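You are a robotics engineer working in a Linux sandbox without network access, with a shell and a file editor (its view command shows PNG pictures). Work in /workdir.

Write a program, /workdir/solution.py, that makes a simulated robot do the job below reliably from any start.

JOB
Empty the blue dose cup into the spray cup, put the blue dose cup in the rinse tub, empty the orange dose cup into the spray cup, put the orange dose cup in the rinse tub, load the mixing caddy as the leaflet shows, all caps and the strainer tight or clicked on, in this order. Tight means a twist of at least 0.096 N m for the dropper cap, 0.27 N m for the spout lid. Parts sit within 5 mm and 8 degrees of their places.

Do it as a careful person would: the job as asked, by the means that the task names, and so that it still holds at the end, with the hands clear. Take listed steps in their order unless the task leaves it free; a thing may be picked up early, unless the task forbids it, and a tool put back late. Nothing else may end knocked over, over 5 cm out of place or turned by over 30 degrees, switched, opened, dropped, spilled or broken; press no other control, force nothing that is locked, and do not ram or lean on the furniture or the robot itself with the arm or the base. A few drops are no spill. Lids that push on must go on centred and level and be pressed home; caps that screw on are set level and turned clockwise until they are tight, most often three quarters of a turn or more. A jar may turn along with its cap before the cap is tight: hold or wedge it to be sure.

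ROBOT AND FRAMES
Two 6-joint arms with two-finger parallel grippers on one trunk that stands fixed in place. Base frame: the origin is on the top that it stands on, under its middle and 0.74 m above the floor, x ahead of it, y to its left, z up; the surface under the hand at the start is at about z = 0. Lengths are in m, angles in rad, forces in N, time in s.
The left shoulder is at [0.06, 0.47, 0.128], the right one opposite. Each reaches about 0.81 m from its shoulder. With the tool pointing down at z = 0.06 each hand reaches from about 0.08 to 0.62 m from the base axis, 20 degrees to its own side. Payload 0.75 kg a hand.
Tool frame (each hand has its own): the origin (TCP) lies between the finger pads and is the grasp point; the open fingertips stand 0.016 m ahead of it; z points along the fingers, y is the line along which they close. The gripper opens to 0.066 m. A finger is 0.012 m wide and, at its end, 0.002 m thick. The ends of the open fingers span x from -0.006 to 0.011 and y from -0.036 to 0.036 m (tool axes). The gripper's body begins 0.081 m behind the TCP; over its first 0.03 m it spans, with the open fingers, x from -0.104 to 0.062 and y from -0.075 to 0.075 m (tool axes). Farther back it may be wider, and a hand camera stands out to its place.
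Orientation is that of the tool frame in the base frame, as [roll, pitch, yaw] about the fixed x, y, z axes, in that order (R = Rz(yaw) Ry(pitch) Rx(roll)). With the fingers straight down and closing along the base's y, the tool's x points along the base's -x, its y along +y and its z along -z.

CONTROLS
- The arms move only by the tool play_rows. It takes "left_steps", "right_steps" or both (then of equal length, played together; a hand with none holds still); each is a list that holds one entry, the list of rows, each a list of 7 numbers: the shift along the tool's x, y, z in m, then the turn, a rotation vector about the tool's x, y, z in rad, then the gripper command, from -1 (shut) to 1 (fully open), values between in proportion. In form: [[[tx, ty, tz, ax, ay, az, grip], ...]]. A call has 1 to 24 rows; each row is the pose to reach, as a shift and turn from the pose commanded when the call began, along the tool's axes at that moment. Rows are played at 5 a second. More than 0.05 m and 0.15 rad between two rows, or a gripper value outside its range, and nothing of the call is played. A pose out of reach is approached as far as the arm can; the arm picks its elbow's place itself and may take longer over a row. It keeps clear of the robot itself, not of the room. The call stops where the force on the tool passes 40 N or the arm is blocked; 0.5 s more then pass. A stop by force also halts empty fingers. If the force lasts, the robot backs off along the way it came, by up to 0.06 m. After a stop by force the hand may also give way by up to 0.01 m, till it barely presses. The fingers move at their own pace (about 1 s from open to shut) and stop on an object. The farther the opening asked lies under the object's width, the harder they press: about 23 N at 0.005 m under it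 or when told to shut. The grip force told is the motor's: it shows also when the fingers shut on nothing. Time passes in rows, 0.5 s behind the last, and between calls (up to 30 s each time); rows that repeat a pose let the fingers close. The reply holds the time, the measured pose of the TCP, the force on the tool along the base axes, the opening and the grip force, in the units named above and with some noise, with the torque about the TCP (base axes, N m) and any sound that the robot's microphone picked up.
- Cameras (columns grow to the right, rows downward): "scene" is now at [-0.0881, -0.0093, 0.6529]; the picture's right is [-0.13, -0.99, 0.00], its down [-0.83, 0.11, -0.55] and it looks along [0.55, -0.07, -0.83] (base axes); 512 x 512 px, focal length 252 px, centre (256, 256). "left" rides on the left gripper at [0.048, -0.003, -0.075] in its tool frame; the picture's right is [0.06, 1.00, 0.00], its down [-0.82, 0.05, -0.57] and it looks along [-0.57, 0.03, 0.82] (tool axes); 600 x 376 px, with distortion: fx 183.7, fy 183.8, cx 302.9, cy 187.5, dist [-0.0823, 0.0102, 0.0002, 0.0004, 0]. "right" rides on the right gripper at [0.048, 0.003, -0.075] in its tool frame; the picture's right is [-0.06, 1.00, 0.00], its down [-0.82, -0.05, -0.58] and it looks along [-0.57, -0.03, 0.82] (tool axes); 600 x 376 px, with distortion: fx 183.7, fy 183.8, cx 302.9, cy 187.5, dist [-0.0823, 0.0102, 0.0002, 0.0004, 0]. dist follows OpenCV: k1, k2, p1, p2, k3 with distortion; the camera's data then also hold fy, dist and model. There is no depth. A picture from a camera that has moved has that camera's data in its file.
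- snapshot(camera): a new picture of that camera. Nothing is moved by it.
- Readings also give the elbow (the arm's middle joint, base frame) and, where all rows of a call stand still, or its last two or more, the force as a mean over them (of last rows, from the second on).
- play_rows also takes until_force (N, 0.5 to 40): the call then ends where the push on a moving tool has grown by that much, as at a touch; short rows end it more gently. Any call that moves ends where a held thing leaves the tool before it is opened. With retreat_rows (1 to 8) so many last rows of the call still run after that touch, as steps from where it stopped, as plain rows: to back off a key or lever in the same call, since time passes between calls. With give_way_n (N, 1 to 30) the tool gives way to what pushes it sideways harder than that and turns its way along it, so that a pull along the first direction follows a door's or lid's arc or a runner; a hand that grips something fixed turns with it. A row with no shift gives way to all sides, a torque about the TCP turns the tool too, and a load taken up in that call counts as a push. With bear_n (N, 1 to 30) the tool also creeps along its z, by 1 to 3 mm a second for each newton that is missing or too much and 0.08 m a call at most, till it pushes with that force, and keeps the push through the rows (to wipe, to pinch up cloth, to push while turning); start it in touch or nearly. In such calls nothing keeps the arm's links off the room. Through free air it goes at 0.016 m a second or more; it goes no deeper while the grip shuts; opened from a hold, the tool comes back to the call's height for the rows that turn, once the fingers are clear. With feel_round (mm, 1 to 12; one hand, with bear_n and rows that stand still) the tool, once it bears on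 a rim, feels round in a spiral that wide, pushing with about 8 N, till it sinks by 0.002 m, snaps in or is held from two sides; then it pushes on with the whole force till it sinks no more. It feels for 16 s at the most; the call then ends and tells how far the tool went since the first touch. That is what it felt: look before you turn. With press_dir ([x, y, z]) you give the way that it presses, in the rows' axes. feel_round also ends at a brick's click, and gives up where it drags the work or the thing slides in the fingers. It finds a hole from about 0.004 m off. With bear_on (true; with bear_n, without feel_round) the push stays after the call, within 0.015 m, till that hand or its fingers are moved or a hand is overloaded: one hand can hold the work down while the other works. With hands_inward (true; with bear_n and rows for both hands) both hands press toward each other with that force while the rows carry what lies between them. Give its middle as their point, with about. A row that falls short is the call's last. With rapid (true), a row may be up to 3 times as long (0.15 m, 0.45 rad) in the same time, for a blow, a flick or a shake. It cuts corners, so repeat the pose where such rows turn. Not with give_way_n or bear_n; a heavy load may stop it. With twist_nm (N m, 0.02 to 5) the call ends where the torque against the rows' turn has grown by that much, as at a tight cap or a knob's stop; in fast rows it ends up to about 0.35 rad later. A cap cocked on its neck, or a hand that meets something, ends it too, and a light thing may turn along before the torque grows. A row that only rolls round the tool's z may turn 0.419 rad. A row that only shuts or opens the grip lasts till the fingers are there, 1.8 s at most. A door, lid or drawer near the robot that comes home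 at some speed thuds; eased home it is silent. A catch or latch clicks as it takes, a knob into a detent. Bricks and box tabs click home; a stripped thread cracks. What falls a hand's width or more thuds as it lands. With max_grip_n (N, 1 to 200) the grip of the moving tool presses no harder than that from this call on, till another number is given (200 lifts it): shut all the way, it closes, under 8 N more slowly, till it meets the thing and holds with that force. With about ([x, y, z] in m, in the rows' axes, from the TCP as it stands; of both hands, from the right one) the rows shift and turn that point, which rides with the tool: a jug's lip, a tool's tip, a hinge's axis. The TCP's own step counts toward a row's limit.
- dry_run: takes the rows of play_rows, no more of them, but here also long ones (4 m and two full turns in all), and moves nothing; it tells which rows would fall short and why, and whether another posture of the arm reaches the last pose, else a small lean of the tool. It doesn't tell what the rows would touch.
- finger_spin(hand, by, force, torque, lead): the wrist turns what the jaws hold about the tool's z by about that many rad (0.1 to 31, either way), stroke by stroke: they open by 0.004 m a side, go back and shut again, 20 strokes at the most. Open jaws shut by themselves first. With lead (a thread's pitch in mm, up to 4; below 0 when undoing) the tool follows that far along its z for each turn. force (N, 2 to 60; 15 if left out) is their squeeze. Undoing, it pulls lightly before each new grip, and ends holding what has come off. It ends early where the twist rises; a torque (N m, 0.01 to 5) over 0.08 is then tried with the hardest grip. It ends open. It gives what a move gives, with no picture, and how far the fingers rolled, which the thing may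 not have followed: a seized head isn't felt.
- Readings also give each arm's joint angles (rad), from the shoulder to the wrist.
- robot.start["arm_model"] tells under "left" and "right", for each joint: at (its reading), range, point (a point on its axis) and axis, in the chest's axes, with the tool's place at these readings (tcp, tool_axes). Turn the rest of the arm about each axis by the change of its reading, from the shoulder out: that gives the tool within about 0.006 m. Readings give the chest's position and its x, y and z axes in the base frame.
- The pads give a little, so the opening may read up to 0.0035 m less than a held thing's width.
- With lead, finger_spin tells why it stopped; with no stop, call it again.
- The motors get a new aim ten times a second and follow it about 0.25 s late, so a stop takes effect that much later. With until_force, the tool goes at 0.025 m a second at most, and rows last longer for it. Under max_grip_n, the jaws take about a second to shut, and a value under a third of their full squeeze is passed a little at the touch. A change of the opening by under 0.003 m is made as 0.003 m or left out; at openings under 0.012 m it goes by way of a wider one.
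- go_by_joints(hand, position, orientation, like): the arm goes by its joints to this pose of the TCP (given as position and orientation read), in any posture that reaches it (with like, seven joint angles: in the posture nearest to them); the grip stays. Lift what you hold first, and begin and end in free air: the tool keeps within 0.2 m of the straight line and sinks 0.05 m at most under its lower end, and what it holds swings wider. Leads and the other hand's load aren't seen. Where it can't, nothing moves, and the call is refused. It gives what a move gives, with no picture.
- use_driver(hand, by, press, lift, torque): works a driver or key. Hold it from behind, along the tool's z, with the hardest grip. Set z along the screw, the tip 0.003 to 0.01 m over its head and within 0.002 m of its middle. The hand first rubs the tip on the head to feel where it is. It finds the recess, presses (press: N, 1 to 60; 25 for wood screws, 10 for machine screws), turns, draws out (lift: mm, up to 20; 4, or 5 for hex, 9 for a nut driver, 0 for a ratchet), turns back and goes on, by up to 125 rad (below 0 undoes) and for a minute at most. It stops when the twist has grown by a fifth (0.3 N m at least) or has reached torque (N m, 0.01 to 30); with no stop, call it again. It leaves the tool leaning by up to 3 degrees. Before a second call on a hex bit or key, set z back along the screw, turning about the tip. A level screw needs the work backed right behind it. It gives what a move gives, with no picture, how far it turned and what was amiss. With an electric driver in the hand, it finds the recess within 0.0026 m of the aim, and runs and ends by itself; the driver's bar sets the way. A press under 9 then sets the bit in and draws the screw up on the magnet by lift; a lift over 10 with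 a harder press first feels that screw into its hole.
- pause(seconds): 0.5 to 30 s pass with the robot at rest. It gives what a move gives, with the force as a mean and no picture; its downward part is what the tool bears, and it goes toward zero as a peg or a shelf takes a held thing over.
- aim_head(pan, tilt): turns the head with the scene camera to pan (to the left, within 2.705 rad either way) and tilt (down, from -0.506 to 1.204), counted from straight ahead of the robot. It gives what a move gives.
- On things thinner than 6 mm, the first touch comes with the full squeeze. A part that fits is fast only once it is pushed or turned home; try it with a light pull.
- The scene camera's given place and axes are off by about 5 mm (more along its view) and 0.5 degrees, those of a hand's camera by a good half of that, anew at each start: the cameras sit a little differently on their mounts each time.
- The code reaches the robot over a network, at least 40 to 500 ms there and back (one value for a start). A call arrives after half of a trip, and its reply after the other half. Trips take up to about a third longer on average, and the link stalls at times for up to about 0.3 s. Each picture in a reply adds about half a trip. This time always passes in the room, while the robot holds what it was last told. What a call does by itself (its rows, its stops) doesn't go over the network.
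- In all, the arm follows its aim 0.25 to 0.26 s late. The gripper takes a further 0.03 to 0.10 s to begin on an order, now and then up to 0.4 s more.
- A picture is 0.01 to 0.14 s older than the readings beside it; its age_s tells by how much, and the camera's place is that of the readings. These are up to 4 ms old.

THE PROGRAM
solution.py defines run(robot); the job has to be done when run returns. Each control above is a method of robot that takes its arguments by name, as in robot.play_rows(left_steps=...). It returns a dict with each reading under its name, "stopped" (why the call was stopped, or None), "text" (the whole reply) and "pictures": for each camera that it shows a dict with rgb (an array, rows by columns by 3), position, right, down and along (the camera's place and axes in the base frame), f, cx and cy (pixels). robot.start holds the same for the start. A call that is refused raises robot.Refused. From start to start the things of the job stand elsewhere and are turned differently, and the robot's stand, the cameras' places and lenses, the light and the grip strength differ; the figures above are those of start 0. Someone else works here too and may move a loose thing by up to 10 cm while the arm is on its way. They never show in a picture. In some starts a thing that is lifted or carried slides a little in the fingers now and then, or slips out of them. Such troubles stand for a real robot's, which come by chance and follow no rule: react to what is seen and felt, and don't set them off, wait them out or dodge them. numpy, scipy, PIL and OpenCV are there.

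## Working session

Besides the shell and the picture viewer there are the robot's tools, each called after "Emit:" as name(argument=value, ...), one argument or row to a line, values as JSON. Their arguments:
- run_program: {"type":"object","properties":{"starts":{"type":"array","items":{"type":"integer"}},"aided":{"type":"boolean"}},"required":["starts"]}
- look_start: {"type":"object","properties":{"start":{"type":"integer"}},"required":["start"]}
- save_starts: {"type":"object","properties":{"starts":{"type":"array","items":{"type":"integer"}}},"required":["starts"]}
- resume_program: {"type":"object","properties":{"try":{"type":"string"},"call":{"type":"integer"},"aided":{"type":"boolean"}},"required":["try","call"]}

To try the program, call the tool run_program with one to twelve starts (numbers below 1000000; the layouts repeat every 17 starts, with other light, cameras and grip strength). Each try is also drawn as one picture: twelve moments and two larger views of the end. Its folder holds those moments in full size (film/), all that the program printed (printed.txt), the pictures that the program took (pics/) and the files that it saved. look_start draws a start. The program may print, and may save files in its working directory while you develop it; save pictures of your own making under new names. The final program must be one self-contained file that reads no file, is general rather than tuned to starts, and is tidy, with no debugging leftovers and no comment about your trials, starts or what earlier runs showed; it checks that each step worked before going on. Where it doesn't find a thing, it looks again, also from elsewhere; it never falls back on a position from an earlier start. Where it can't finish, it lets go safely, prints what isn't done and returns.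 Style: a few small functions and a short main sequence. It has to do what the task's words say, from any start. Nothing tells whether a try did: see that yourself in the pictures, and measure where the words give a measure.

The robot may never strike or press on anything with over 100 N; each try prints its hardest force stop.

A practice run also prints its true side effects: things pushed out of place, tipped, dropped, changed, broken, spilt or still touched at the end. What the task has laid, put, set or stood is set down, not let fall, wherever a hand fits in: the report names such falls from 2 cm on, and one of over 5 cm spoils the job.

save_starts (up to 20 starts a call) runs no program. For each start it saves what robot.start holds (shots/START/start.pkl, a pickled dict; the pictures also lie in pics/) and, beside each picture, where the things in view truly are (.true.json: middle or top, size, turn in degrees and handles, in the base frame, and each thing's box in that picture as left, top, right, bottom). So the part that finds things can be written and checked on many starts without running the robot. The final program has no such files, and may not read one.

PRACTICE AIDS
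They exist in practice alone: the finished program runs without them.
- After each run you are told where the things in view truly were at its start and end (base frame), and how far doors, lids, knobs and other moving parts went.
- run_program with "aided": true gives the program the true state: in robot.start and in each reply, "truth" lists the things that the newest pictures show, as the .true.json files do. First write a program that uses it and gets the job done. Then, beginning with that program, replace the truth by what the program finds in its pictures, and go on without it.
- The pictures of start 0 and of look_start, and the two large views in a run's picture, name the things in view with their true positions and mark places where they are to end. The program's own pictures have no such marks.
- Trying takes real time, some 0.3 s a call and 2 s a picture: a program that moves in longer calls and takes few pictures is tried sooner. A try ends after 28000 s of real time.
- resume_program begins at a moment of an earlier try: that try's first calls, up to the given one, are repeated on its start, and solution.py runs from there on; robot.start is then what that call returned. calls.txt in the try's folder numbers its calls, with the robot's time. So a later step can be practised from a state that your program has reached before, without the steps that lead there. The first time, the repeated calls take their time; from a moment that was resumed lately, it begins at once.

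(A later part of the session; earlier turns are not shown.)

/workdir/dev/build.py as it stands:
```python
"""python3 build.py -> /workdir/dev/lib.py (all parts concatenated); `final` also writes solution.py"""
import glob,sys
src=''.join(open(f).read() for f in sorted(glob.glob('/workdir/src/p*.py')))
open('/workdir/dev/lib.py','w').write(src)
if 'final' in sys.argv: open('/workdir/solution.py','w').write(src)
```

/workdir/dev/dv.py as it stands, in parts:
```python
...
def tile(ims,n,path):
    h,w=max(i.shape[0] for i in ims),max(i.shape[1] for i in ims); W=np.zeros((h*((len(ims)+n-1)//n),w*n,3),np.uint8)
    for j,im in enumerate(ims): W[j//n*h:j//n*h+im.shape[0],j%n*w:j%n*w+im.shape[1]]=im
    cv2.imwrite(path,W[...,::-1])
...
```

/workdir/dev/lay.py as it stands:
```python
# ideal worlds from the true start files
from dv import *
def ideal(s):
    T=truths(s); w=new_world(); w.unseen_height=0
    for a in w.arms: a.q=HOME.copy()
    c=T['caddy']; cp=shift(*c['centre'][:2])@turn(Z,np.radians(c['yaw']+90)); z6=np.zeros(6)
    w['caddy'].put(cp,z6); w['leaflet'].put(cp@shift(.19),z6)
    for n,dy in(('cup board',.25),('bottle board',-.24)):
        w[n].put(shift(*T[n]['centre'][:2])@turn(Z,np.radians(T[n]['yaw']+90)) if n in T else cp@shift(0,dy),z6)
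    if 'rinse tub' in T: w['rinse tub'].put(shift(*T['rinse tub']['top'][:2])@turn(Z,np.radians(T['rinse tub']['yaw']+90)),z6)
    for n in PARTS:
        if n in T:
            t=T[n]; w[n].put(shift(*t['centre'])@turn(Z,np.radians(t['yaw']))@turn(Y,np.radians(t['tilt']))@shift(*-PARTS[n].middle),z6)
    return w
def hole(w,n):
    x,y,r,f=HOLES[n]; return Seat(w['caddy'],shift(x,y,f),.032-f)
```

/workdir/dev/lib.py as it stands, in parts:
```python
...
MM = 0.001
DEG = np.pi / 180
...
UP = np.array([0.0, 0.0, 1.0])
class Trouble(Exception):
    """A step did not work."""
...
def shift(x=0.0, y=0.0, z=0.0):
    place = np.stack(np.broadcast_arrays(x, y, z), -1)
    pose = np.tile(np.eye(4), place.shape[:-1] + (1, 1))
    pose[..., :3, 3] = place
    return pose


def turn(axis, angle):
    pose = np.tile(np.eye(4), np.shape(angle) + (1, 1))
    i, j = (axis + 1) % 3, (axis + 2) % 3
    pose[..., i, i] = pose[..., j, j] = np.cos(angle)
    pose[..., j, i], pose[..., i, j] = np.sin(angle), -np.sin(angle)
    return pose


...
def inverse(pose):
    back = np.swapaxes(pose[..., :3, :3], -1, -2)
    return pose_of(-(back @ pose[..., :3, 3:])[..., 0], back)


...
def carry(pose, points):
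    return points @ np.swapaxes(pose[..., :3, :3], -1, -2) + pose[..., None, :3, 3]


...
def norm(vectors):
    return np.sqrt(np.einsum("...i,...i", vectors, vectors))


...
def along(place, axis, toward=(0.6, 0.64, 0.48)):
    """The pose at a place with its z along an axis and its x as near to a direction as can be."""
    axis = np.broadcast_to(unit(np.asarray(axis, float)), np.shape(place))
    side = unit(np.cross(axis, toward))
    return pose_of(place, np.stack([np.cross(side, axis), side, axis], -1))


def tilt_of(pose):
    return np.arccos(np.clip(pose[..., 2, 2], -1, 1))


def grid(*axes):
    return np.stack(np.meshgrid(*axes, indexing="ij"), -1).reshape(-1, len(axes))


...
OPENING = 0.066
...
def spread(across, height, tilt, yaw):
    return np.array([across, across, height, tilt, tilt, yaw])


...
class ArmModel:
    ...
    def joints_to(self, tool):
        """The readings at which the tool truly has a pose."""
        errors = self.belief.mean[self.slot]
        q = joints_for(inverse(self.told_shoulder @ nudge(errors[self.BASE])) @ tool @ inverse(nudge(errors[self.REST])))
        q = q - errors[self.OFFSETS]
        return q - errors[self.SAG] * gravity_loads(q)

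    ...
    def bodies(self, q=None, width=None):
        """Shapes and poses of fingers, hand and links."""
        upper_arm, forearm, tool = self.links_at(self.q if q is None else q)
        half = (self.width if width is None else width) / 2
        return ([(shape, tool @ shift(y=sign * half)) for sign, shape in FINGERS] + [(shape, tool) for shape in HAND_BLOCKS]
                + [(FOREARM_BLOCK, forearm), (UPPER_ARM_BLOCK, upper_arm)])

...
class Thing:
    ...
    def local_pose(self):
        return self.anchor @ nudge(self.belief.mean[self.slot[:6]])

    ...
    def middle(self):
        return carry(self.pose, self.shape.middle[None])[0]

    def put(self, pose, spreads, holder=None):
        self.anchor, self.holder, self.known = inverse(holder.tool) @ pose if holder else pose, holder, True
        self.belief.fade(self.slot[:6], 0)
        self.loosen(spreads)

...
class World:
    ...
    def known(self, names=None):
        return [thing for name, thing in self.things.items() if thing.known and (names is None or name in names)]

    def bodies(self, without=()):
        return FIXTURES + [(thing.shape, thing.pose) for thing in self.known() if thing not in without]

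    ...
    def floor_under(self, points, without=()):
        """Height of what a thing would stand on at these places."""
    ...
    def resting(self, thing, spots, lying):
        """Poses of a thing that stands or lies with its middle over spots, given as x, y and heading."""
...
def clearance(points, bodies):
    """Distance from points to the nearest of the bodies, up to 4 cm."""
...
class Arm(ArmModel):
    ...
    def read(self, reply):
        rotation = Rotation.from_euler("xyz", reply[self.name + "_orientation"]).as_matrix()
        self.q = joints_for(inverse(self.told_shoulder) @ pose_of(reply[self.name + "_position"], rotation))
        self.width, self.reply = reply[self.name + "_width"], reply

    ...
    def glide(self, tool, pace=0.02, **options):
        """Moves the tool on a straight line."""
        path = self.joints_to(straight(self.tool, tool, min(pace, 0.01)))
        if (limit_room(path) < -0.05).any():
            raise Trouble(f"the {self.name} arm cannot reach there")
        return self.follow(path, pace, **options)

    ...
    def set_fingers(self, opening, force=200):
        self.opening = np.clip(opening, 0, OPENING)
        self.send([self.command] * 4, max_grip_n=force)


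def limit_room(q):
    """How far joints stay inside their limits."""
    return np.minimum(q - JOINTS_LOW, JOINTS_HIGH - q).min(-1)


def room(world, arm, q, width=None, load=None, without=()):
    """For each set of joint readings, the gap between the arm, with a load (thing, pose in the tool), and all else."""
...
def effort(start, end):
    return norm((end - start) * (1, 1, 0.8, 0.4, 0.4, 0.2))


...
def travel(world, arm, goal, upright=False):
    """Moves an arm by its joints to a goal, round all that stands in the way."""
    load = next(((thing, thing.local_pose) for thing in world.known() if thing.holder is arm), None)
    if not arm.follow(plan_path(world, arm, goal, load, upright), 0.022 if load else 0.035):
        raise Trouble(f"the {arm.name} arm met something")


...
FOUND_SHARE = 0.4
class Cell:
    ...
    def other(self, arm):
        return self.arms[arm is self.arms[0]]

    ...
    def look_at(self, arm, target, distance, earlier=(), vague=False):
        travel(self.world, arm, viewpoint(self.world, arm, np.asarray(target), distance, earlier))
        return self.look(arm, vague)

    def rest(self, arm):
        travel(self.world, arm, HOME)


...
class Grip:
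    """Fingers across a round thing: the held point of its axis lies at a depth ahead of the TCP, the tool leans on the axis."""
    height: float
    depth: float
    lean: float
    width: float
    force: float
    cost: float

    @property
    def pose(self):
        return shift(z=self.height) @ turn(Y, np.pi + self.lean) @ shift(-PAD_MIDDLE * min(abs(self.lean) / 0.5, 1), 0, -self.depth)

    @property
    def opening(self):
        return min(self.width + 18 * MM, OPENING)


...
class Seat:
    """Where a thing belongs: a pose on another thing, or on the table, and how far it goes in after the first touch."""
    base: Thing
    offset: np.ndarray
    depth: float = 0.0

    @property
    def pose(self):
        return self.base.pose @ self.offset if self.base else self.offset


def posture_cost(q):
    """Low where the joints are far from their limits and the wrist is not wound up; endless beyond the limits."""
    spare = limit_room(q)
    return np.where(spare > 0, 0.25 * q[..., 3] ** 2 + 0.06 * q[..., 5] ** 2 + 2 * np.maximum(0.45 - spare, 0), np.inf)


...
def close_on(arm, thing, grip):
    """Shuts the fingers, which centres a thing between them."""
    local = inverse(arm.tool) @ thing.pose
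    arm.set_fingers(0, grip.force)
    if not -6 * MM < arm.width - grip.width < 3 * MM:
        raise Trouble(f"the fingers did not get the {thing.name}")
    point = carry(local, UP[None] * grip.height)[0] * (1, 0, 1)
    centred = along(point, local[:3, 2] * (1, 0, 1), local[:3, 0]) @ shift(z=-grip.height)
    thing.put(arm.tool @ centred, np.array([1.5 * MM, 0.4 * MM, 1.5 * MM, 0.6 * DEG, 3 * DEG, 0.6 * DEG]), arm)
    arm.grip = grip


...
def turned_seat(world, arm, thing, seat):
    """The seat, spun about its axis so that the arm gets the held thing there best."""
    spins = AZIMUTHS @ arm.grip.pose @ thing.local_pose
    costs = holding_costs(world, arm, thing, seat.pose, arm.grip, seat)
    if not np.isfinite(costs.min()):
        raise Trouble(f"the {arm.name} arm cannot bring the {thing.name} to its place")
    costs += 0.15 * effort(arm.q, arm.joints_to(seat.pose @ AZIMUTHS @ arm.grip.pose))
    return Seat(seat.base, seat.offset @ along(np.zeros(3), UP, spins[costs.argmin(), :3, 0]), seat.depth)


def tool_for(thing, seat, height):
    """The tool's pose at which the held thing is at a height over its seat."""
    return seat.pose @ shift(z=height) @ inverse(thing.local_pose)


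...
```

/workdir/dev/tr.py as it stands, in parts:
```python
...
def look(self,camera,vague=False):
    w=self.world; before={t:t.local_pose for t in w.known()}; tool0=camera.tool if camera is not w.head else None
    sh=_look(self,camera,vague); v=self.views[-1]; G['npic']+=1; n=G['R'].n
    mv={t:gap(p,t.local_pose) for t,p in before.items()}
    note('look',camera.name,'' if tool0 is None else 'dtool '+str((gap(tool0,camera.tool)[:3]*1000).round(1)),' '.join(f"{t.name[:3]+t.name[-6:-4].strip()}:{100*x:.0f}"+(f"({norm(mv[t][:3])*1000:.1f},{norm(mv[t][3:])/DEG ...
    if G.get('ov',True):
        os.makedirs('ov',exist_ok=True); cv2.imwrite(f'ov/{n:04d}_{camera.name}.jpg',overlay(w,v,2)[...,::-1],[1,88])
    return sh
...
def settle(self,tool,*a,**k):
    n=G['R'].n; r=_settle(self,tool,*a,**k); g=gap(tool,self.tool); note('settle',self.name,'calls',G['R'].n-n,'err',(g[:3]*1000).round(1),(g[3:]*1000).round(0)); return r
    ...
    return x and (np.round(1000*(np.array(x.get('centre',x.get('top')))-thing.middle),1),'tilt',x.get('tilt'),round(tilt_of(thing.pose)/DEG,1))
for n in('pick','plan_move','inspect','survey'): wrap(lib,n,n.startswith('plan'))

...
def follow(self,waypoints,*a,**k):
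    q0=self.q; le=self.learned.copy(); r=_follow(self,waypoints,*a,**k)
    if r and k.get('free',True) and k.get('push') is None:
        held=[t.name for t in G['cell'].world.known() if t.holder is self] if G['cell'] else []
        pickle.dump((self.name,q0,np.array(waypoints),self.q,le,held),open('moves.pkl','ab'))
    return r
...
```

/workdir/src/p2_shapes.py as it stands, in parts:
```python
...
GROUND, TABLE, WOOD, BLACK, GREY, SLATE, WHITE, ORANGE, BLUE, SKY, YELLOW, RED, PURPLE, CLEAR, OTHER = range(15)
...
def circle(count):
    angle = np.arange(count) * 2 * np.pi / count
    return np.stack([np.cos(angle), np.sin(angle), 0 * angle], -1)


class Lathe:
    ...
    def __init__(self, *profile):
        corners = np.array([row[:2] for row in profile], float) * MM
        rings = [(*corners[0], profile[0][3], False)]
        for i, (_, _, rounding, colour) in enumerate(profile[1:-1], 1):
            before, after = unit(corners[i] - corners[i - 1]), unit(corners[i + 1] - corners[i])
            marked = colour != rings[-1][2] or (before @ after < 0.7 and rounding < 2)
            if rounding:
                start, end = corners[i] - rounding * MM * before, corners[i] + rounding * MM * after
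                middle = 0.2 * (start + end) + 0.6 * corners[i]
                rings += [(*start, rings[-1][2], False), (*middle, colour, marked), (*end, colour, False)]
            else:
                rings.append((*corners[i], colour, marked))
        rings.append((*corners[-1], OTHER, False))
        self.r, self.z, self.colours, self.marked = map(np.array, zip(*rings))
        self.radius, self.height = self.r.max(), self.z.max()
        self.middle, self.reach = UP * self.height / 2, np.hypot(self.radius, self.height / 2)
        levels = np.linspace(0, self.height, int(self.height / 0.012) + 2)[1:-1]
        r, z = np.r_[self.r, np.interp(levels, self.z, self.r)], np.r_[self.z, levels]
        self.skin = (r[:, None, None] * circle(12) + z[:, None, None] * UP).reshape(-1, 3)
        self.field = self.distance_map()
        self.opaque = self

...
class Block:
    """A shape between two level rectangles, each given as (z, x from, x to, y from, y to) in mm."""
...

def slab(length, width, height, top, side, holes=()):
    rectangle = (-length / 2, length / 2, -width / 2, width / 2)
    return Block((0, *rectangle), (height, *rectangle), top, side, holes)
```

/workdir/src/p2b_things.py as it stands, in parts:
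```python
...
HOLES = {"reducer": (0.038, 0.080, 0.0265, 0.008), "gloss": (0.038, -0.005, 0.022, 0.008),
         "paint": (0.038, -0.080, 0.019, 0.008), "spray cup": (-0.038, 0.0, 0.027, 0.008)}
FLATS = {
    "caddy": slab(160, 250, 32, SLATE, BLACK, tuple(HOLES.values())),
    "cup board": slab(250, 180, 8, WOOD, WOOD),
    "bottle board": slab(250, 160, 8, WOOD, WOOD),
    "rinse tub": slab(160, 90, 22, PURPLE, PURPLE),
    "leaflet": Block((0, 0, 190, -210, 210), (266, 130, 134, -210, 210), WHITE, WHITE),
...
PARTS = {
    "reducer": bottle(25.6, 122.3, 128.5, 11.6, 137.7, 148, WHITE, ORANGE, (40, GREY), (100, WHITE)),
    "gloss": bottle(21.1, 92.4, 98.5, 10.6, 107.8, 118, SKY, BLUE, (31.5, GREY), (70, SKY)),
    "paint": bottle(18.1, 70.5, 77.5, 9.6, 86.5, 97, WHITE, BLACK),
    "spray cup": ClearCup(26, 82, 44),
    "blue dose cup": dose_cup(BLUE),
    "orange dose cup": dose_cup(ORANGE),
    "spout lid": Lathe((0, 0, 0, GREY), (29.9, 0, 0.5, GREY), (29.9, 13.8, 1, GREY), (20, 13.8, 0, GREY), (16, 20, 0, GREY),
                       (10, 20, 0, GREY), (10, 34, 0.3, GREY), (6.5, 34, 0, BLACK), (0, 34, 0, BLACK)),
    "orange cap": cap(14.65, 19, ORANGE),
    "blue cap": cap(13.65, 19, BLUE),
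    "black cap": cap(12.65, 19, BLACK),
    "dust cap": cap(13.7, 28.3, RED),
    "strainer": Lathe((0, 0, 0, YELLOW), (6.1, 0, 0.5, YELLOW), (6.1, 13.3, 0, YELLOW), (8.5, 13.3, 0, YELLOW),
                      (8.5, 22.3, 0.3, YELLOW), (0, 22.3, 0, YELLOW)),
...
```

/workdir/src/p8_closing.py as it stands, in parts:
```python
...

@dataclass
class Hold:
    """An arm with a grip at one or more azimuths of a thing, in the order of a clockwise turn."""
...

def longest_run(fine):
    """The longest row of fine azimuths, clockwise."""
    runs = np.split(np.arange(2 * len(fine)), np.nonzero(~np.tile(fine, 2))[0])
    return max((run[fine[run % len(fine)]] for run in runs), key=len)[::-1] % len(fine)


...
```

```bash
cd /workdir; python3 - <<'E'
s=open('src/p2_shapes.py').read()
s=s.replace('''def slab(length, width, height, top, side, holes=()):
    rectangle = (-length / 2, length / 2, -width / 2, width / 2)
    return Block((0, *rectangle), (height, *rectangle), top, side, holes)
''','''class Tub(Block):
    """An open box."""

    def __init__(self, length, width, height, wall, colour):
        super().__init__(*levels(length, width, 0, height), colour, colour)
        self.hollow = Block(*levels(length - 2 * wall, width - 2 * wall, wall, 3 * height))

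    def distance(self, points):
        return np.maximum(super().distance(points), -self.hollow.distance(points))


def levels(length, width, *heights):
    return [(z, -length / 2, length / 2, -width / 2, width / 2) for z in heights]
''')
s=s.replace("levels = np.linspace(0, self.height","storeys = np.linspace(0, self.height").replace("np.interp(levels, self.z, self.r)], np.r_[self.z, levels]","np.interp(storeys, self.z, self.r)], np.r_[self.z, storeys]")
open('src/p2_shapes.py','w').write(s)
s=open('src/p2b_things.py').read()
s=s.replace('slab(160, 250, 32, SLATE','Block(*levels(160, 250, 0, 32), SLATE').replace('slab(250, 180, 8, WOOD','Block(*levels(250, 180, 0, 8), WOOD').replace('slab(250, 160, 8, WOOD','Block(*levels(250, 160, 0, 8), WOOD').replace('slab(160, 90, 22, PURPLE, PURPLE)','Tub(160, 90, 22, 4, PURPLE)')
open('src/p2b_things.py','w').write(s)
E
cat > src/p7_handling.py <<'E'


# ---------------------------------------------------------------- choosing grips and places

PAD_MIDDLE = 2.5 * MM
AZIMUTHS = turn(Z, np.arange(0, 360, 10) * DEG)
DOSE_CUPS = ("blue dose cup", "orange dose cup")
OPEN_CUPS = (*DOSE_CUPS, "spray cup")


@dataclass
class Grip:
    """Fingers across a round thing: the held point of its axis lies at a depth ahead of the TCP, the tool leans on the axis."""
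    height: float
    depth: float
    lean: float
    width: float
    force: float
    cost: float

    @property
    def pose(self):
        return shift(z=self.height) @ turn(Y, np.pi + self.lean) @ shift(-PAD_MIDDLE * min(abs(self.lean) / 0.5, 1), 0, -self.depth)

    @property
    def opening(self):
        return min(self.width + 18 * MM, OPENING)


def grips(name, height, depth, leans, force=200, cost=0.0):
    """Grips at a height and depth in mm, the first lean being the best; the camera is on top where the lean is positive."""
    shape = PARTS[name]
    width = 2 * np.interp(height * MM, shape.z, shape.r)
    return [Grip(height * MM, depth * MM, lean * DEG, width, force, cost + abs(lean - leans[0]) / 40) for lean in leans]


def cap_grips(name, height):
    return (grips(name, height - 8, 8, (0, 12, -12)) + grips(name, height - 6.5, 10, (30, -30, 45, -45, 60, -60), cost=1)
            + grips(name, height / 2, 10, (135, -135), cost=1))


def bottle_grips(name, height, waist):
    return grips(name, height - 8, 8, (0, 15, -15, 30, -30)) + grips(name, waist, 2, (50, -50, 65, -65, 40, -40), cost=1.5)


GRIPS = {
    "reducer": bottle_grips("reducer", 148, 92), "gloss": bottle_grips("gloss", 118, 72), "paint": bottle_grips("paint", 97, 58),
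    **{name: cap_grips(name, 19) for name in ("orange cap", "blue cap", "black cap")},
    "dust cap": cap_grips("dust cap", 28),
    "spout lid": grips("spout lid", 28, 11, (0, 12, -12, 25, -25)),
    "spray cup": grips("spray cup", 68, 4, (0, 15, -15, 30, -30, 45, -45), force=14),
    "strainer": grips("strainer", 18.5, 12, (45, -45, 55, -55, 35, -35, 0, 135, -135)),
    **{name: grips(name, 29, 6, (40, 30, -40, -30, -55, 15, 0), force=7) for name in DOSE_CUPS},
}


@dataclass
class Seat:
    """Where a thing belongs: a pose on another thing, or on the table, and how far it goes in after the first touch."""
    base: Thing
    offset: np.ndarray
    depth: float = 0.0

    @property
    def pose(self):
        return self.base.pose @ self.offset if self.base else self.offset

    def moved(self, step):
        return Seat(self.base, self.offset @ step, self.depth)

    def miss(self, thing):
        """Where a thing's foot is, seen from the seat."""
        return (inverse(self.pose) @ thing.pose)[:3, 3]


def posture_cost(q):
    """Low where the joints are far from their limits and the wrist is not wound up; endless beyond the limits."""
    spare = limit_room(q)
    return np.where(spare > 0, 0.25 * q[..., 3] ** 2 + 0.06 * q[..., 5] ** 2 + 2 * np.maximum(0.45 - spare, 0), np.inf)


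def tightness_cost(gaps):
    return np.where(gaps > 0.5 * MM, 0.4 / np.maximum(gaps / MM, 0.5) ** 0.5, np.inf)


def holding_costs(world, arm, thing, seat, hold, opening):
    """For each azimuth of a hold, how awkward it is to have a thing on a seat, to back off from it and to lift it."""
    tools = seat.pose @ AZIMUTHS @ hold
    q = arm.joints_to(np.array([tools, tools @ shift(z=-0.05), shift(z=0.02 + seat.depth) @ tools]))
    costs = posture_cost(q[0]) + np.where(limit_room(q[1:]).min(0) > -0.05, 0, np.inf)
    lever = norm(seat.pose[:2, 2] * (hold[2, 3] - thing.shape.height / 2))
    costs += np.where((tilt_of(tools) > 100 * DEG) & (lever < 0.04), 8 * tools[:, 2, 1] ** 2, np.inf)
    fine = np.isfinite(costs)
    if fine.any():
        costs[fine] += tightness_cost((room(world, arm, q[:, fine], opening, without=[thing]) - [[0], [4 * MM], [2 * MM]]).min(0))
    return costs


def grip_costs(world, thing, seat):
    """How awkward it is to hold a thing on a seat, for each arm, grip and azimuth."""
    return np.array([[holding_costs(world, arm, thing, seat, grip.pose, grip.opening) + grip.cost / 2
                      for grip in GRIPS[thing.name]] for arm in world.arms])


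@dataclass
class Hold:
    """An arm with a grip at one azimuth of a thing, or at several in the order of a clockwise turn."""
    arm: Arm
    grip: Grip
    poses: np.ndarray


def choose_hold(world, thing, later_costs):
    """The best hold on a thing where it is, given what each arm and grip will cost later on; None if there is none."""
    costs = grip_costs(world, thing, Seat(None, thing.pose)) + later_costs[..., None]
    if np.isfinite(costs.min()):
        arm, number, azimuth = np.unravel_index(costs.argmin(), costs.shape)
        grip = GRIPS[thing.name][number]
        return Hold(world.arms[arm], grip, AZIMUTHS[azimuth] @ grip.pose)
    return None


def free_seats(world, thing, near):
    """Resting poses on the bare table and the boards, with room around them, those near a place first."""
    spots = grid(np.arange(0.13, 0.45, 0.02), np.arange(-0.34, 0.35, 0.02), [0])
    floors = world.floor_under(spots[:, None] + (thing.shape.radius + 0.012) * circle(12))
    spots = spots[(np.ptp(floors, axis=1) == 0) & (floors[:, 0] < 0.01)]
    gaps = clearance(spots[:, None] + UP * 0.025 + thing.shape.radius * circle(12), [
        body for body in world.bodies([thing]) if body[0].height > 0.01]).min(1)
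    spots = spots[np.argsort(norm(spots[:, :2] - near) - 6 * gaps)[:np.sum(gaps > 0.015)]]
    for _ in range(6):
        if len(spots):
            yield Seat(None, world.resting(thing, spots[:1], False)[0])
            spots = spots[norm(spots - spots[0]) > 0.06]


def stopover(world, thing, final_costs):
    """A seat to which a thing can be brought, and from which it can be gripped so as to go on, with the hold to get it there."""
    seats = list(free_seats(world, thing, (0.27, np.clip(thing.middle[Y], -0.1, 0.1))))
    if tilt_of(thing.pose) > 135 * DEG:
        seats = [Seat(None, world.resting(thing, np.array([[*seat.pose[:2, 3], heading]]), True)[0])
                 for seat in seats[:3] for heading in np.arange(0, 360, 90) * DEG]
    first_costs = grip_costs(world, thing, Seat(None, thing.pose)).min(-1)
    costs = [grip_costs(world, thing, seat).min(-1) for seat in seats]
    totals = [(first_costs + cost).min() + min((cost + final_costs).min(), 50) for cost in costs]
    if not np.isfinite(min(totals, default=np.inf)):
        raise Trouble(f"neither hand can take the {thing.name} anywhere")
    return seats[np.argmin(totals)], choose_hold(world, thing, costs[np.argmin(totals)])


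def turned_seat(world, arm, thing, seat):
    """The seat, spun about its axis so that the arm gets the held thing there best."""
    hold = inverse(thing.local_pose)
    costs = holding_costs(world, arm, thing, seat, hold, arm.grip.opening)
    if not np.isfinite(costs.min()):
        raise Trouble(f"the {arm.name} arm cannot bring the {thing.name} to its place")
    return seat.moved(AZIMUTHS[np.argmin(costs + 0.15 * effort(arm.q, arm.joints_to(seat.pose @ AZIMUTHS @ hold)))])


# ---------------------------------------------------------------- picking and placing

def confirm(cell, arm, thing, *around):
    """Looks from where the hand is and makes sure that a thing, and others if in view, are where they were believed to be."""
    before, shares = thing.middle, cell.look(arm)
    for seen in (thing, *around):
        if shares.get(seen, seen is not thing) < FOUND_SHARE or norm(thing.middle - before) > 0.015:
            raise Trouble(f"the {seen.name} is not where it was")


def approach(cell, thing, hold):
    """Brings the open fingers round a thing, looking on the way."""
    arm = hold.arm
    arm.opening = hold.grip.opening
    travel(cell.world, arm, arm.joints_to(thing.pose @ hold.poses @ shift(z=-0.05)))
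    confirm(cell, arm, thing)
    arm.settle(thing.pose @ hold.poses @ shift(z=-0.02 - (hold.grip.depth < 5 * MM) * 0.01), 1.5 * MM)
    confirm(cell, arm, thing)
    arm.settle(thing.pose @ hold.poses, 0.8 * MM)


def squeeze(arm, thing, grip):
    arm.set_fingers(0, grip.force)
    if not -6 * MM < arm.width - grip.width < 3 * MM:
        raise Trouble(f"the fingers did not get the {thing.name}")


def pick(cell, thing, hold):
    """Grips a thing, which centres it between the fingers, and lifts it."""
    arm, grip = hold.arm, hold.grip
    approach(cell, thing, hold)
    local = inverse(arm.tool) @ thing.pose
    squeeze(arm, thing, grip)
    point = carry(local, UP[None] * grip.height)[0] * (1, 0, 1)
    centred = along(point, local[:3, 2] * (1, 0, 1), local[:3, 0]) @ shift(z=-grip.height)
    thing.put(arm.tool @ centred, np.array([1.5 * MM, 0.4 * MM, 1.5 * MM, 0.6 * DEG, 3 * DEG, 0.6 * DEG]), arm)
    arm.grip = grip
    arm.glide(shift(z=0.02) @ arm.tool)
    confirm(cell, arm, thing)


def tool_for(thing, seat, height):
    """The tool's pose at which the held thing is at a height over its seat."""
    return shift(z=height) @ seat.pose @ inverse(thing.local_pose)


def lower(thing, seat):
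    """Lowers a held thing step by step; false if it meets something before it is on its seat."""
    arm = thing.holder
    arm.settle(tool_for(thing, seat, seat.depth + 2.5 * MM), 0.6 * MM if seat.depth else 1.5 * MM, thing.local_pose[:3, 3])
    for height in [*np.arange(seat.depth - 5 * MM, MM, -9 * MM), -2 * MM]:
        arm.glide(tool_for(thing, seat, height), 0.004, free=False)
        if (thing.pose[2, 3] - seat.pose[2, 3]) > max(height, 0) + 3 * MM:
            return False
    return True


def set_down(cell, thing, seat):
    """Carries a held thing over a seat, lines it up, with the other hand's camera if it has to fit, and lowers it."""
    world, arm, helper, postures = cell.world, thing.holder, cell.other(thing.holder), []
    seat, around = turned_seat(world, arm, thing, seat), [seat.base] if seat.base else []
    travel(world, arm, arm.joints_to(tool_for(thing, seat, seat.depth + 0.02)), upright=thing.name in OPEN_CUPS)
    for attempt in range(7):
        confirm(cell, arm, thing, *around)
        if seat.depth:
            arm.settle(tool_for(thing, seat, seat.depth + 6 * MM), MM, thing.local_pose[:3, 3])
            if attempt < 2:
                cell.look_at(helper, seat.pose[:3, 3] + UP * seat.depth, 0.07 + thing.shape.reach, postures)
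                postures.append(helper.q)
            confirm(cell, helper, thing, *around)
        if lower(thing, seat.moved(shift(*(attempt > 1) * MM * circle(5)[attempt % 5]))):
            return seat
        arm.glide(tool_for(thing, seat, seat.depth + 6 * MM))
    raise Trouble(f"the {thing.name} does not go onto its place")


def back_off(arm, opening):
    """Takes the strain out of the arm, opens the fingers and draws them away."""
    arm.follow([arm.q], free=False)
    arm.set_fingers(opening)
    arm.glide(arm.tool @ shift(z=-0.04), 0.01)


def let_go(cell, thing):
    arm, pose = thing.holder, thing.pose
    thing.put(pose, spread(1.5 * MM, 1.5 * MM, 2 * DEG, 2 * DEG))
    back_off(arm, arm.grip.opening)
    confirm(cell, arm, thing)


def take_for(cell, thing, later_costs):
    """Gets a thing into a hand, with a grip that suits what is to come; sets it down and grips anew if need be."""
    for _ in range(3):
        hold = choose_hold(cell.world, thing, later_costs())
        if hold:
            return pick(cell, thing, hold)
        seat, hold = stopover(cell.world, thing, later_costs())
        pick(cell, thing, hold)
        set_down(cell, thing, seat)
        let_go(cell, thing)
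        cell.rest(hold.arm)
    raise Trouble(f"no grip on the {thing.name} suits")


# ---------------------------------------------------------------- pouring

POUR_TILTS = np.arange(0, 121, 10) * DEG


def pouring_tools(dose, cup, hold, heading, side):
    """The tool's poses as a dose cup tips, toward a heading and over a side of its rim, into the cup's mouth."""
    mouth = carry(cup.pose, UP[None] * cup.shape.height)[0]
    heights = 14 * MM + 36 * MM * np.maximum(np.cos(POUR_TILTS), 0) ** 2
    lips = (shift(*mouth) @ turn(Z, heading))[..., None, :, :] @ shift(-6 * MM, 0, heights) @ turn(Y, POUR_TILTS)
    return lips @ (shift(-dose.shape.radius, 0, -dose.shape.height) @ turn(Z, side) @ hold)[..., None, :, :]


def plan_pour(world, arm, dose, cup, hold, width):
    """The cost, heading and side of the best pour with a hold; the liquid runs out between the fingers."""
    closing = np.arctan2(hold[1, 1], hold[0, 1])
    heading, side = grid(np.arange(0, 360, 15) * DEG, np.array([60, 90, 120, -60, -90, -120]) * DEG - closing).T
    q = arm.joints_to(pouring_tools(dose, cup, hold, heading, side))
    costs = posture_cost(q).max(-1) + np.where(np.abs(np.diff(q, axis=1)).max((1, 2)) < 0.6, 0, np.inf) + np.cos(side + closing) ** 2
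    for best in np.argsort(costs)[:min(np.isfinite(costs).sum(), 20)]:
        if room(world, arm, q[best], width, (dose, inverse(hold))).min() > 4 * MM:
            return costs[best], heading[best], side[best]
    return np.inf, None, None


def pouring_costs(world, dose, cup):
    return np.array([[plan_pour(world, arm, dose, cup, grip.pose, grip.width)[0] for grip in GRIPS[dose.name]] for arm in world.arms])
E
python3 - <<'E'
s=open('/workdir/src/p8_closing.py').read()
a=s.index('@dataclass\nclass Hold'); b=s.index('def longest_run')
s=s[:a]+s[b:]
open('/workdir/src/p8_closing.py','w').write(s)
E
cd dev; python3 build.py; sed -i "s/for n in('pick','plan_move','inspect','survey')/for n in('pick','inspect','survey','set_down','let_go','stopover','take_for')/" tr.py
cat > c5.py <<'E'
from lay import *
for s in range(17)[int(sys.argv[1])::2]:
    w=ideal(s); t0=time.time(); out=[]
    if not w['rinse tub'].known or not w['spray cup'].known: print(s,'unknown',[n for n,t in w.things.items() if not t.known]); continue
    for n,x in zip(DOSE_CUPS,(-.035,.035)):
        d=w[n]; seat=Seat(w['rinse tub'],shift(x,0,.004))
        pc=pouring_costs(w,d,w['spray cup']); tc=grip_costs(w,d,seat).min(-1); fc=grip_costs(w,d,Seat(None,d.pose)).min(-1)
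        f=lambda c:'|'.join(''.join(str(min(int(v*2),9)) if np.isfinite(v) else '.' for v in r) for r in c)
        h=choose_hold(w,d,pc+tc)
        out.append(f'pick {f(fc)} pour {f(pc)} tub {f(tc)} {h and (h.arm.name[0],round(h.grip.lean/DEG))}')
    print(f'{s:2d}',w['spray cup'].middle[:2].round(2),' ## '.join(out),round(time.time()-t0),flush=True)
E
export OMP_NUM_THREADS=1; (python3 c5.py 0 > /tmp/c0.txt & python3 c5.py 1 > /tmp/c1.txt; wait); sort -n /tmp/c0.txt /tmp/c1.txt
```

```text
 0 [0.48 0.04] pick 0022301|012132. pour 33..1..|....... tub 0032401|....... ('l', 40) ## pick 0022311|....... pour 33..1..|....... tub 0032301|....... ('l', 40) 2
 1 [0.31 0.24] pick 0022301|....... pour 110102.|....... tub 0032401|....... ('l', 40) ## pick 0022301|2.3.3.. pour 110102.|....... tub 0032401|....... ('l', 40) 2
 2 [0.47 0.14] pick 0032401|12224.. pour 232.1..|....... tub 0032401|....... ('l', 40) ## pick 0032401|....... pour 232.1..|....... tub 0032401|....... ('l', 40) 2
 3 [0.41 0.3 ] pick 1022511|0032401 pour 11010..|....... tub 0033501|....... ('l', 30) ## pick 0022301|2.3.4.. pour 11010..|....... tub 0032401|....... ('l', 40) 2
 4 [ 0.46 -0.16] pick 0032301|12223.. pour .......|23..1.. tub 0032401|....... None ## pick 0022301|2.3.3.. pour .......|23..1.. tub 0032401|....... None 2
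 5 [0.2  0.01] pick 0022301|....... pour 112.13.|11..1.. tub 0032401|....... ('l', 40) ## pick 0022301|....... pour 112.13.|11..1.. tub 0032401|....... ('l', 40) 3
 6 [0.25 0.13] pick 0022301|....... pour 110102.|....2.. tub 0032401|....... ('l', 40) ## pick 0032301|....... pour 110102.|....2.. tub 0032401|....... ('l', 40) 1
 7 [0.29 0.32] pick 0032301|....... pour 120002.|....... tub 0032401|....... ('l', 40) ## pick 0043502|....... pour 120002.|....... tub 0032401|....... ('l', 40) 2
 8 [ 0.16 -0.04] pick 0022311|....... pour 32..2..|112.13. tub 0032401|....... ('l', 30) ## pick 0032301|112231. pour 32..2..|112.13. tub 0032401|....... ('l', 30) 4
 9 [0.31 0.2 ] pick .......|....... pour 110.02.|....... tub 0032401|....... None ## pick 0032301|....... pour 110.02.|....... tub 0032301|....... ('l', 40) 2
10 [0.24 0.15] pick 1022411|11224.. pour 110102.|....3.. tub 0032401|....... ('l', 40) ## pick 0032301|112263. pour 110102.|....3.. tub 0032401|....... ('l', 40) 2
11 [0.54 0.34] pick 0022301|....... pour 111.02.|....... tub 0032401|....... ('l', 40) ## pick 0032401|....... pour 111.02.|....... tub 0032401|....... ('l', 40) 2
12 [0.26 0.2 ] pick 0022311|....... pour 120002.|....... tub 0032401|....... ('l', 40) ## pick 0022301|012132. pour 120002.|....... tub 0032401|....... ('l', 40) 2
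13 [0.16 0.17] pick 0032301|....... pour 120.02.|....... tub 0032401|....... ('l', 40) ## pick 0022411|2.3.4.. pour 120.02.|....... tub 0032401|....... ('l', 40) 2
14 [0.28 0.13] pick 0032301|0022311 pour 110102.|....... tub 0032401|....... ('l', 40) ## pick 0022301|12234.. pour 110102.|....... tub 0032301|....... ('l', 40) 2
15 [0.43 0.2 ] pick 0022311|....... pour 110102.|....... tub 0032401|....... ('l', 40) ## pick 0032401|....... pour 110102.|....... tub 0032401|....... ('l', 40) 2
16 [0.48 0.13] pick 11223..|....... pour 2.2.1..|....... tub 0032401|....... ('l', 40) ## pick 0032301|012231. pour 2.2.1..|....... tub 0032401|....... ('l', 40) 2
```

```bash
cd /workdir/dev; export OMP_NUM_THREADS=1; python3 - <<'E'
from lay import *
w=ideal(9); d=w['blue dose cup']; print(d.middle,[ (t.name,t.middle.round(2)) for t in w.known() if norm(t.middle-d.middle)<.2])
for a in w.arms:
  for l in (0,15,30,40,55,65,-30,-40,-55,-65):
    g=grips(d.name,29,6,(l,))[0]; T=d.pose@AZIMUTHS@g.pose; q=a.joints_to(T); f=limit_room(q)>0
    print(a.name,l,f.sum(),limit_room(q).max().round(2),(room(w,a,q[f],g.opening,without=[d])*1000).round(0) if f.any() else '')
ims=[]
for s in range(17):
    w=ideal(s); im=np.full((330,560,3),255,np.uint8); f=lambda P:np.stack([(0.52-P[...,1])*520,(0.64-P[...,0])*520],-1).astype(np.int32)
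    for t in w.known():
        P=carry(t.pose,t.shape.skin)[:,:2]; h=ConvexHull(P).vertices; cv2.polylines(im,[f(P[h])],True,(0,0,0) if t.name in FLATS else (255,0,0),1)
        if t.name in PARTS: cv2.putText(im,''.join(x[:2] for x in t.name.split()),tuple(int(v) for v in f(t.middle)+(-8,3)),0,.3,(0,0,255))
    cv2.putText(im,str(s),(5,15),0,.5,(0,0,0)); im[0]=im[:,0]=0; ims.append(im)
tile(ims,3,'/tmp/l.png')
E
```

```text
[0.59  0.233 0.022] [('blue dose cup', array([0.59, 0.23, 0.02])), ('spout lid', array([0.4 , 0.21, 0.02]))]
left 0 34 0.15 [-38. -42. -50. -53. -56. -52. -52. -54. -43. -37. -32. -39. -48. -47. -47. -47. -42. -42. -50. -53. -56. -52. -52. -54. -43. -37. -30. -36. -51. -51. -49. -46. -45. -37.]
left 15 18 0.43 [-28. -21. -28. -29. -29. -27. -30. -28. -25. -35. -37. -39. -50. -51. -55. -58. -56. -57.]
left 30 18 0.54 [ -7.  -5.  -4.  -4.  -6.  -8. -11. -16. -21. -30. -33. -36. -37. -43. -54. -59. -63. -60.]
left 40 17 0.53 [ -7.  -3.   1.   0.  -4.  -8. -11. -13. -18. -26. -31. -34. -37. -42. -47. -58. -66.]
left 55 16 0.51 [ -6.  -6.  -6.  -6.  -8. -11. -14. -15. -24. -28. -32. -37. -40. -46. -51. -68.]
left 65 16 0.53 [-30. -30. -30. -30. -30. -30. -30. -30. -30. -30. -31. -36. -42. -47. -54. -67.]
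left -30 19 0.54 [-27. -30. -34. -37. -38. -45. -56. -57. -64. -61. -11. -18. -24. -28. -24. -24. -22. -24. -25.]
left -40 18 0.53 [-23. -26. -31. -35. -38. -41. -47. -56. -64. -14. -11.  -8.  -6.  -4.  -6. -10. -13. -18.]
left -55 16 0.51 [-24. -28. -32. -37. -40. -46. -51. -67.  -2.   2.   1.  -3.  -7. -10. -13. -14.]
left -65 16 0.53 [-21. -27. -31. -36. -41. -48. -53. -66.  -2.   2.   1.  -3.  -7. -10. -13. -14.]
right 0 0 -0.3 
right 15 0 -0.3 
right 30 0 -0.3 
right 40 0 -0.3 
right 55 0 -0.3 
right 65 0 -0.3 
right -30 0 -0.3 
right -40 0 -0.3 
right -55 0 -0.3 
right -65 0 -0.3 
```

View /tmp/l.png

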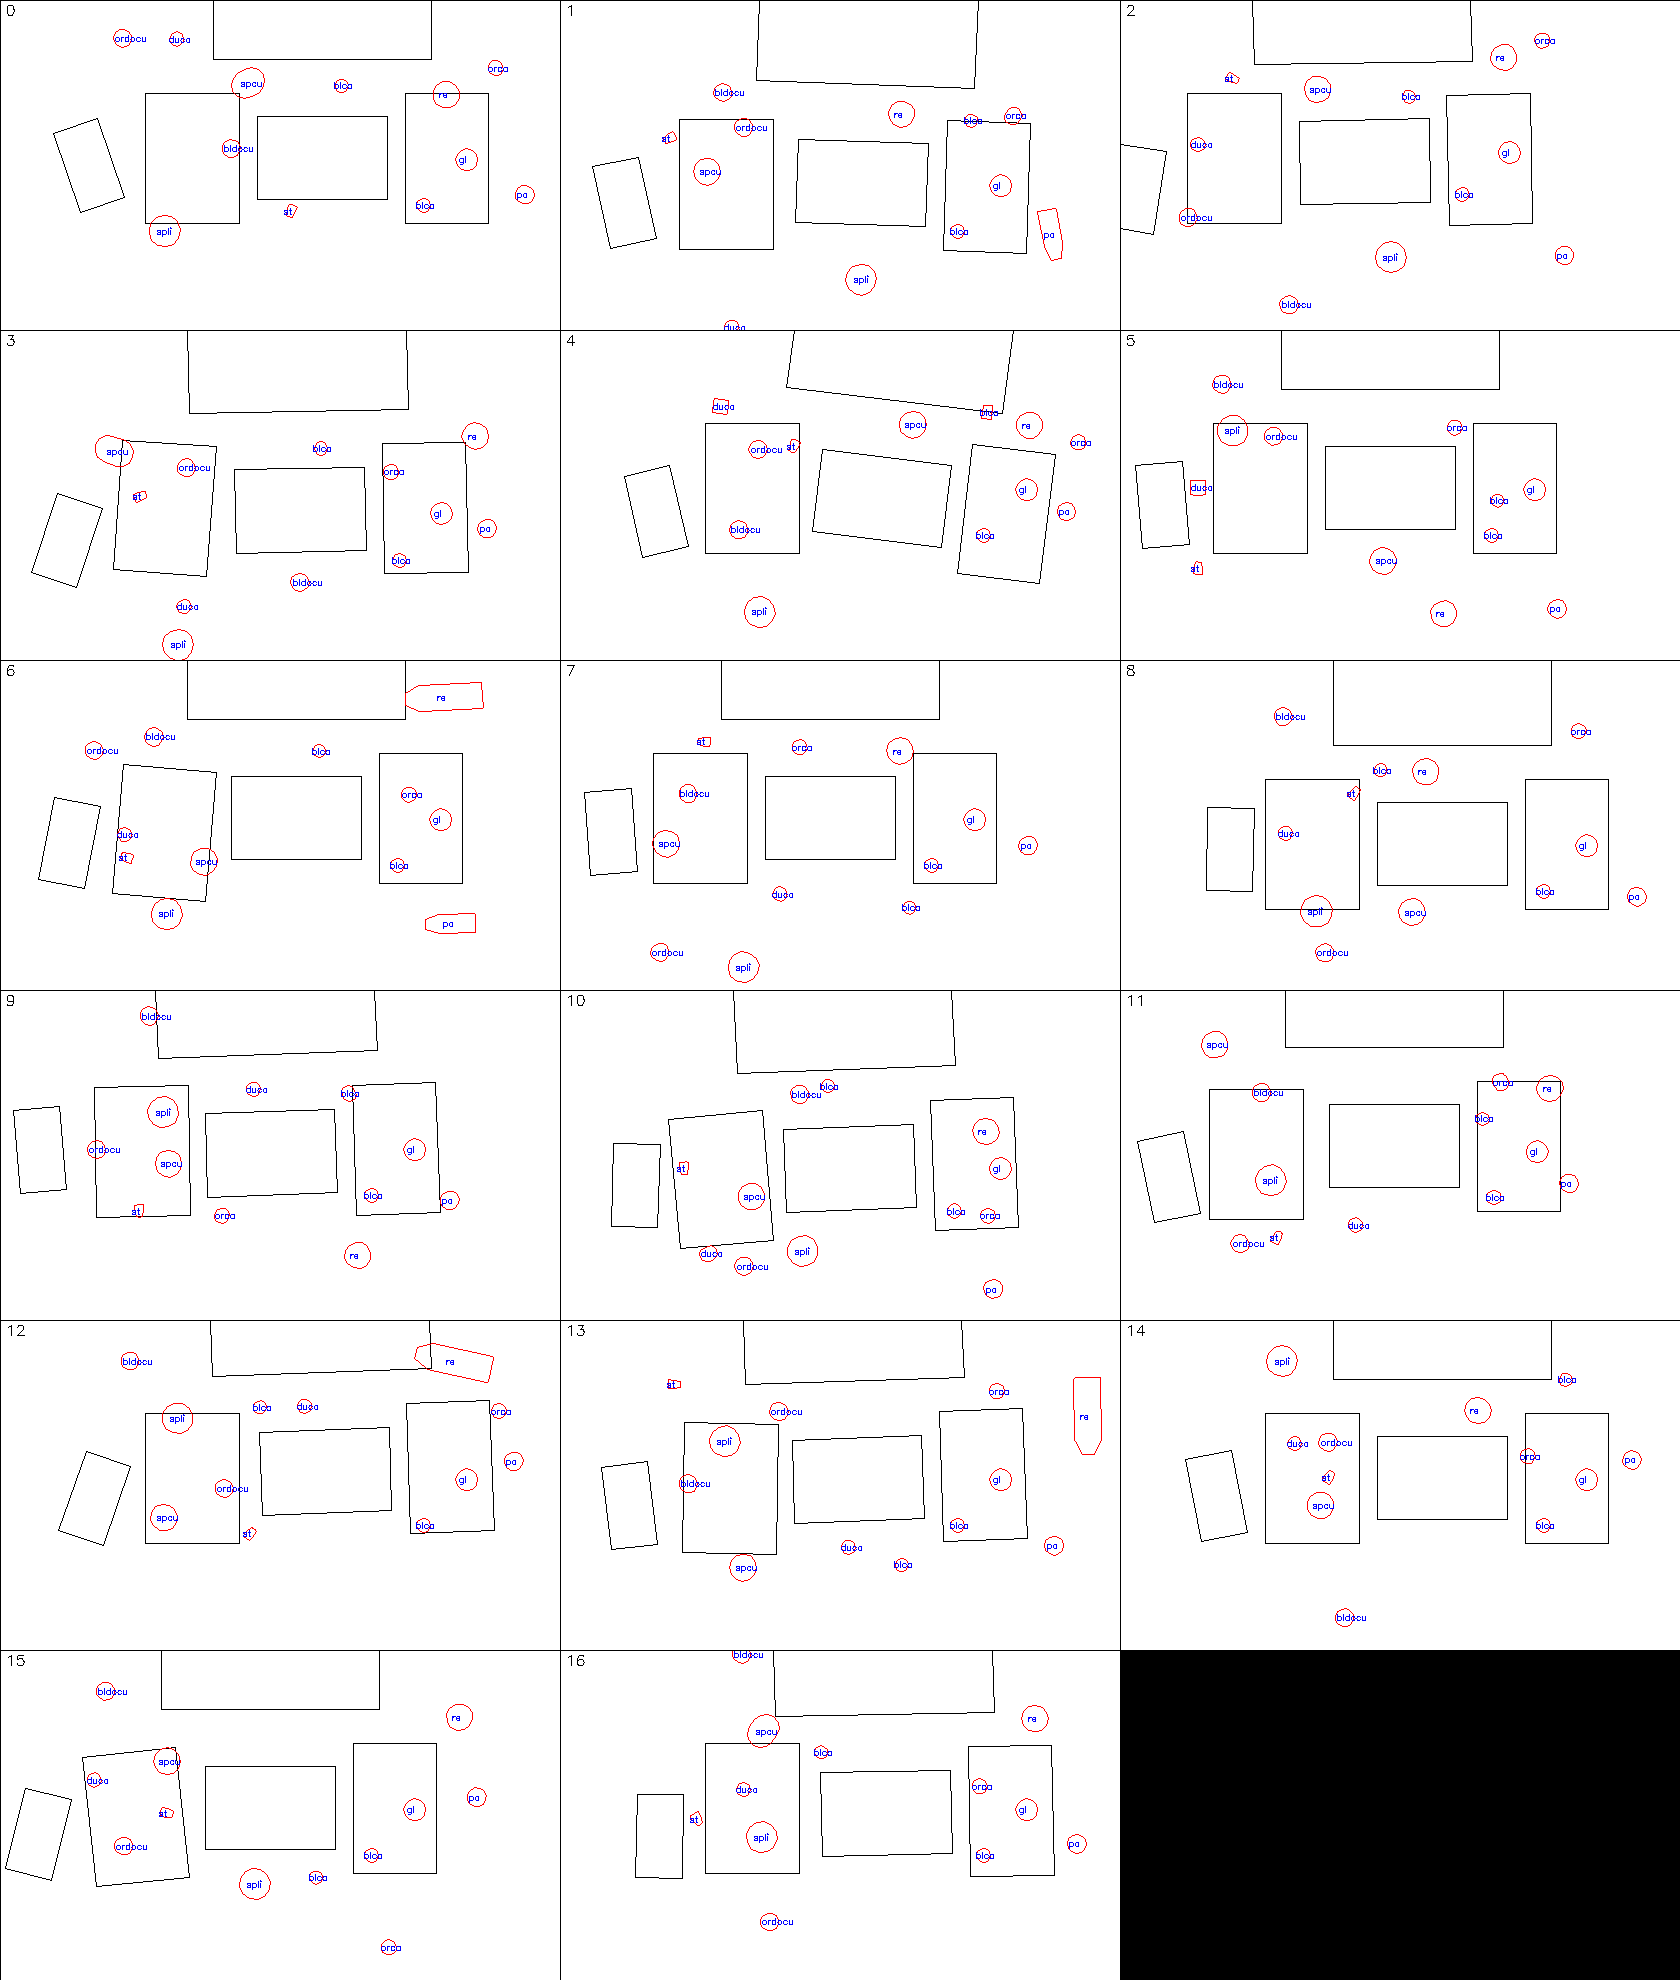

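```bash
cd /workdir/dev; export OMP_NUM_THREADS=1; ls /tmp/wv*.pkl; cat b5.py | head -50; python3 - <<'E'
from dv import *
ims=[]
for s in (9,12,6,16):
    im=cv2.imread(f'/workdir/shots/{s}/pics/000_scene.png')[...,::-1]
    ims.append(cv2.resize(im[90:330,60:460],None,fx=2,fy=2,interpolation=cv2.INTER_CUBIC))
tile(ims,2,'/tmp/a.png')
print([t for t in json.load(open('/workdir/shots/12/pics/000_scene.true.json'))['things'] if 'leaf' in t['name'] or 'redu' in t['name']])
E
```

```text
/tmp/wv1.pkl
/tmp/wv10.pkl
/tmp/wv12.pkl
/tmp/wv16.pkl
/tmp/wv2.pkl
/tmp/wv4.pkl
/tmp/wv5.pkl
/tmp/wv6.pkl
/tmp/wv9.pkl
from dv import *
import glob
from b4 import align,find_all
CAL=['caddy','cup board','bottle board','rinse tub']
def replay(path):
    log=pickle.load(open(path+'/log.pkl','rb')); w=new_world(); V=[]; cnt={'left':0,'right':0}
    for n,k,r in log:
        if 'left_joint angles' in r:
            for a in w.arms: readq(a,r)
        if n=='snapshot':
            if k['camera']=='scene':
                v=w.view(w.head,r['pictures']['scene']); R=[]
                for nm in CAL:
                    t=w[nm]; lo,hi=TABLE_LOW.copy(),TABLE_HIGH.copy()
                    if nm=='cup board': lo[1]=w['caddy'].pose[1,3]
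                    if nm=='bottle board': hi[1]=w['caddy'].pose[1,3]
                    p,rt=w.search(t,[v],lo,hi); t.put(p,w.resting_spread(t,p,.008)); R.append(round(rt*100))
                w.correct(v,w.known())
                for t in w.known(): t.loosen(w.resting_spread(t,t.pose,.004))
                w.flatr=R
            else:
                a=w.arms[k['camera']=='right']; a.forget_posture(); v=w.view(a,r['pictures'][a.name]); cnt[a.name]+=1
                v.f=w.correct(v,w.known(),vague_slot=a.slot if cnt[a.name]<=3 else None)
            V.append(v)
    w.correct(V[0],w.known())
    for v in V: v.refresh()
    return w,V
if __name__=='__main__':
    for path in sorted(glob.glob('../runs/00[67]_start*'))[int(sys.argv[1])::2]:
        s=int(path.split('start')[1]); T=truths(s); t0=time.time(); w,V=replay(path); t1=time.time()
        p,r=w.search(w['leaflet'],V,np.array([w['caddy'].middle[0]+.08,-.4]),np.array([.7,.4])); w['leaflet'].put(p,w.resting_spread(w['leaflet'],p,.005)); t2=time.time()
        for v in V: w.correct(v,[w['leaflet']],keep_robot=True)
        g=gap(w['caddy'].pose,w['leaflet'].pose); g0=gap(w['caddy'].pose,p)
        print(s,w.flatr,'leaflet',round(r,2),g0[[0,1,5]],g[[0,1,5]],round(t2-t1),'caddy shares',[int(100*x[0]) for v in V[1:] for t,x in v.f.items() if t.name=='caddy' and x[1]>40],round(t1-t0))
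        out=find_all(w,V,T)
        print('    ',' '.join(out),flush=True)
        pickle.dump((w,V),open(f'/tmp/wv{s}.pkl','wb'))
[{'name': 'reducer dropper', 'centre': [0.56, -0.352, 0.026], 'size': [0.051, 0.051, 0.148], 'yaw': 77.0, 'tilt': 90, 'foot_top_z': [-0.004, 0.055], 'box': [323, 205, 337, 236]}]
```

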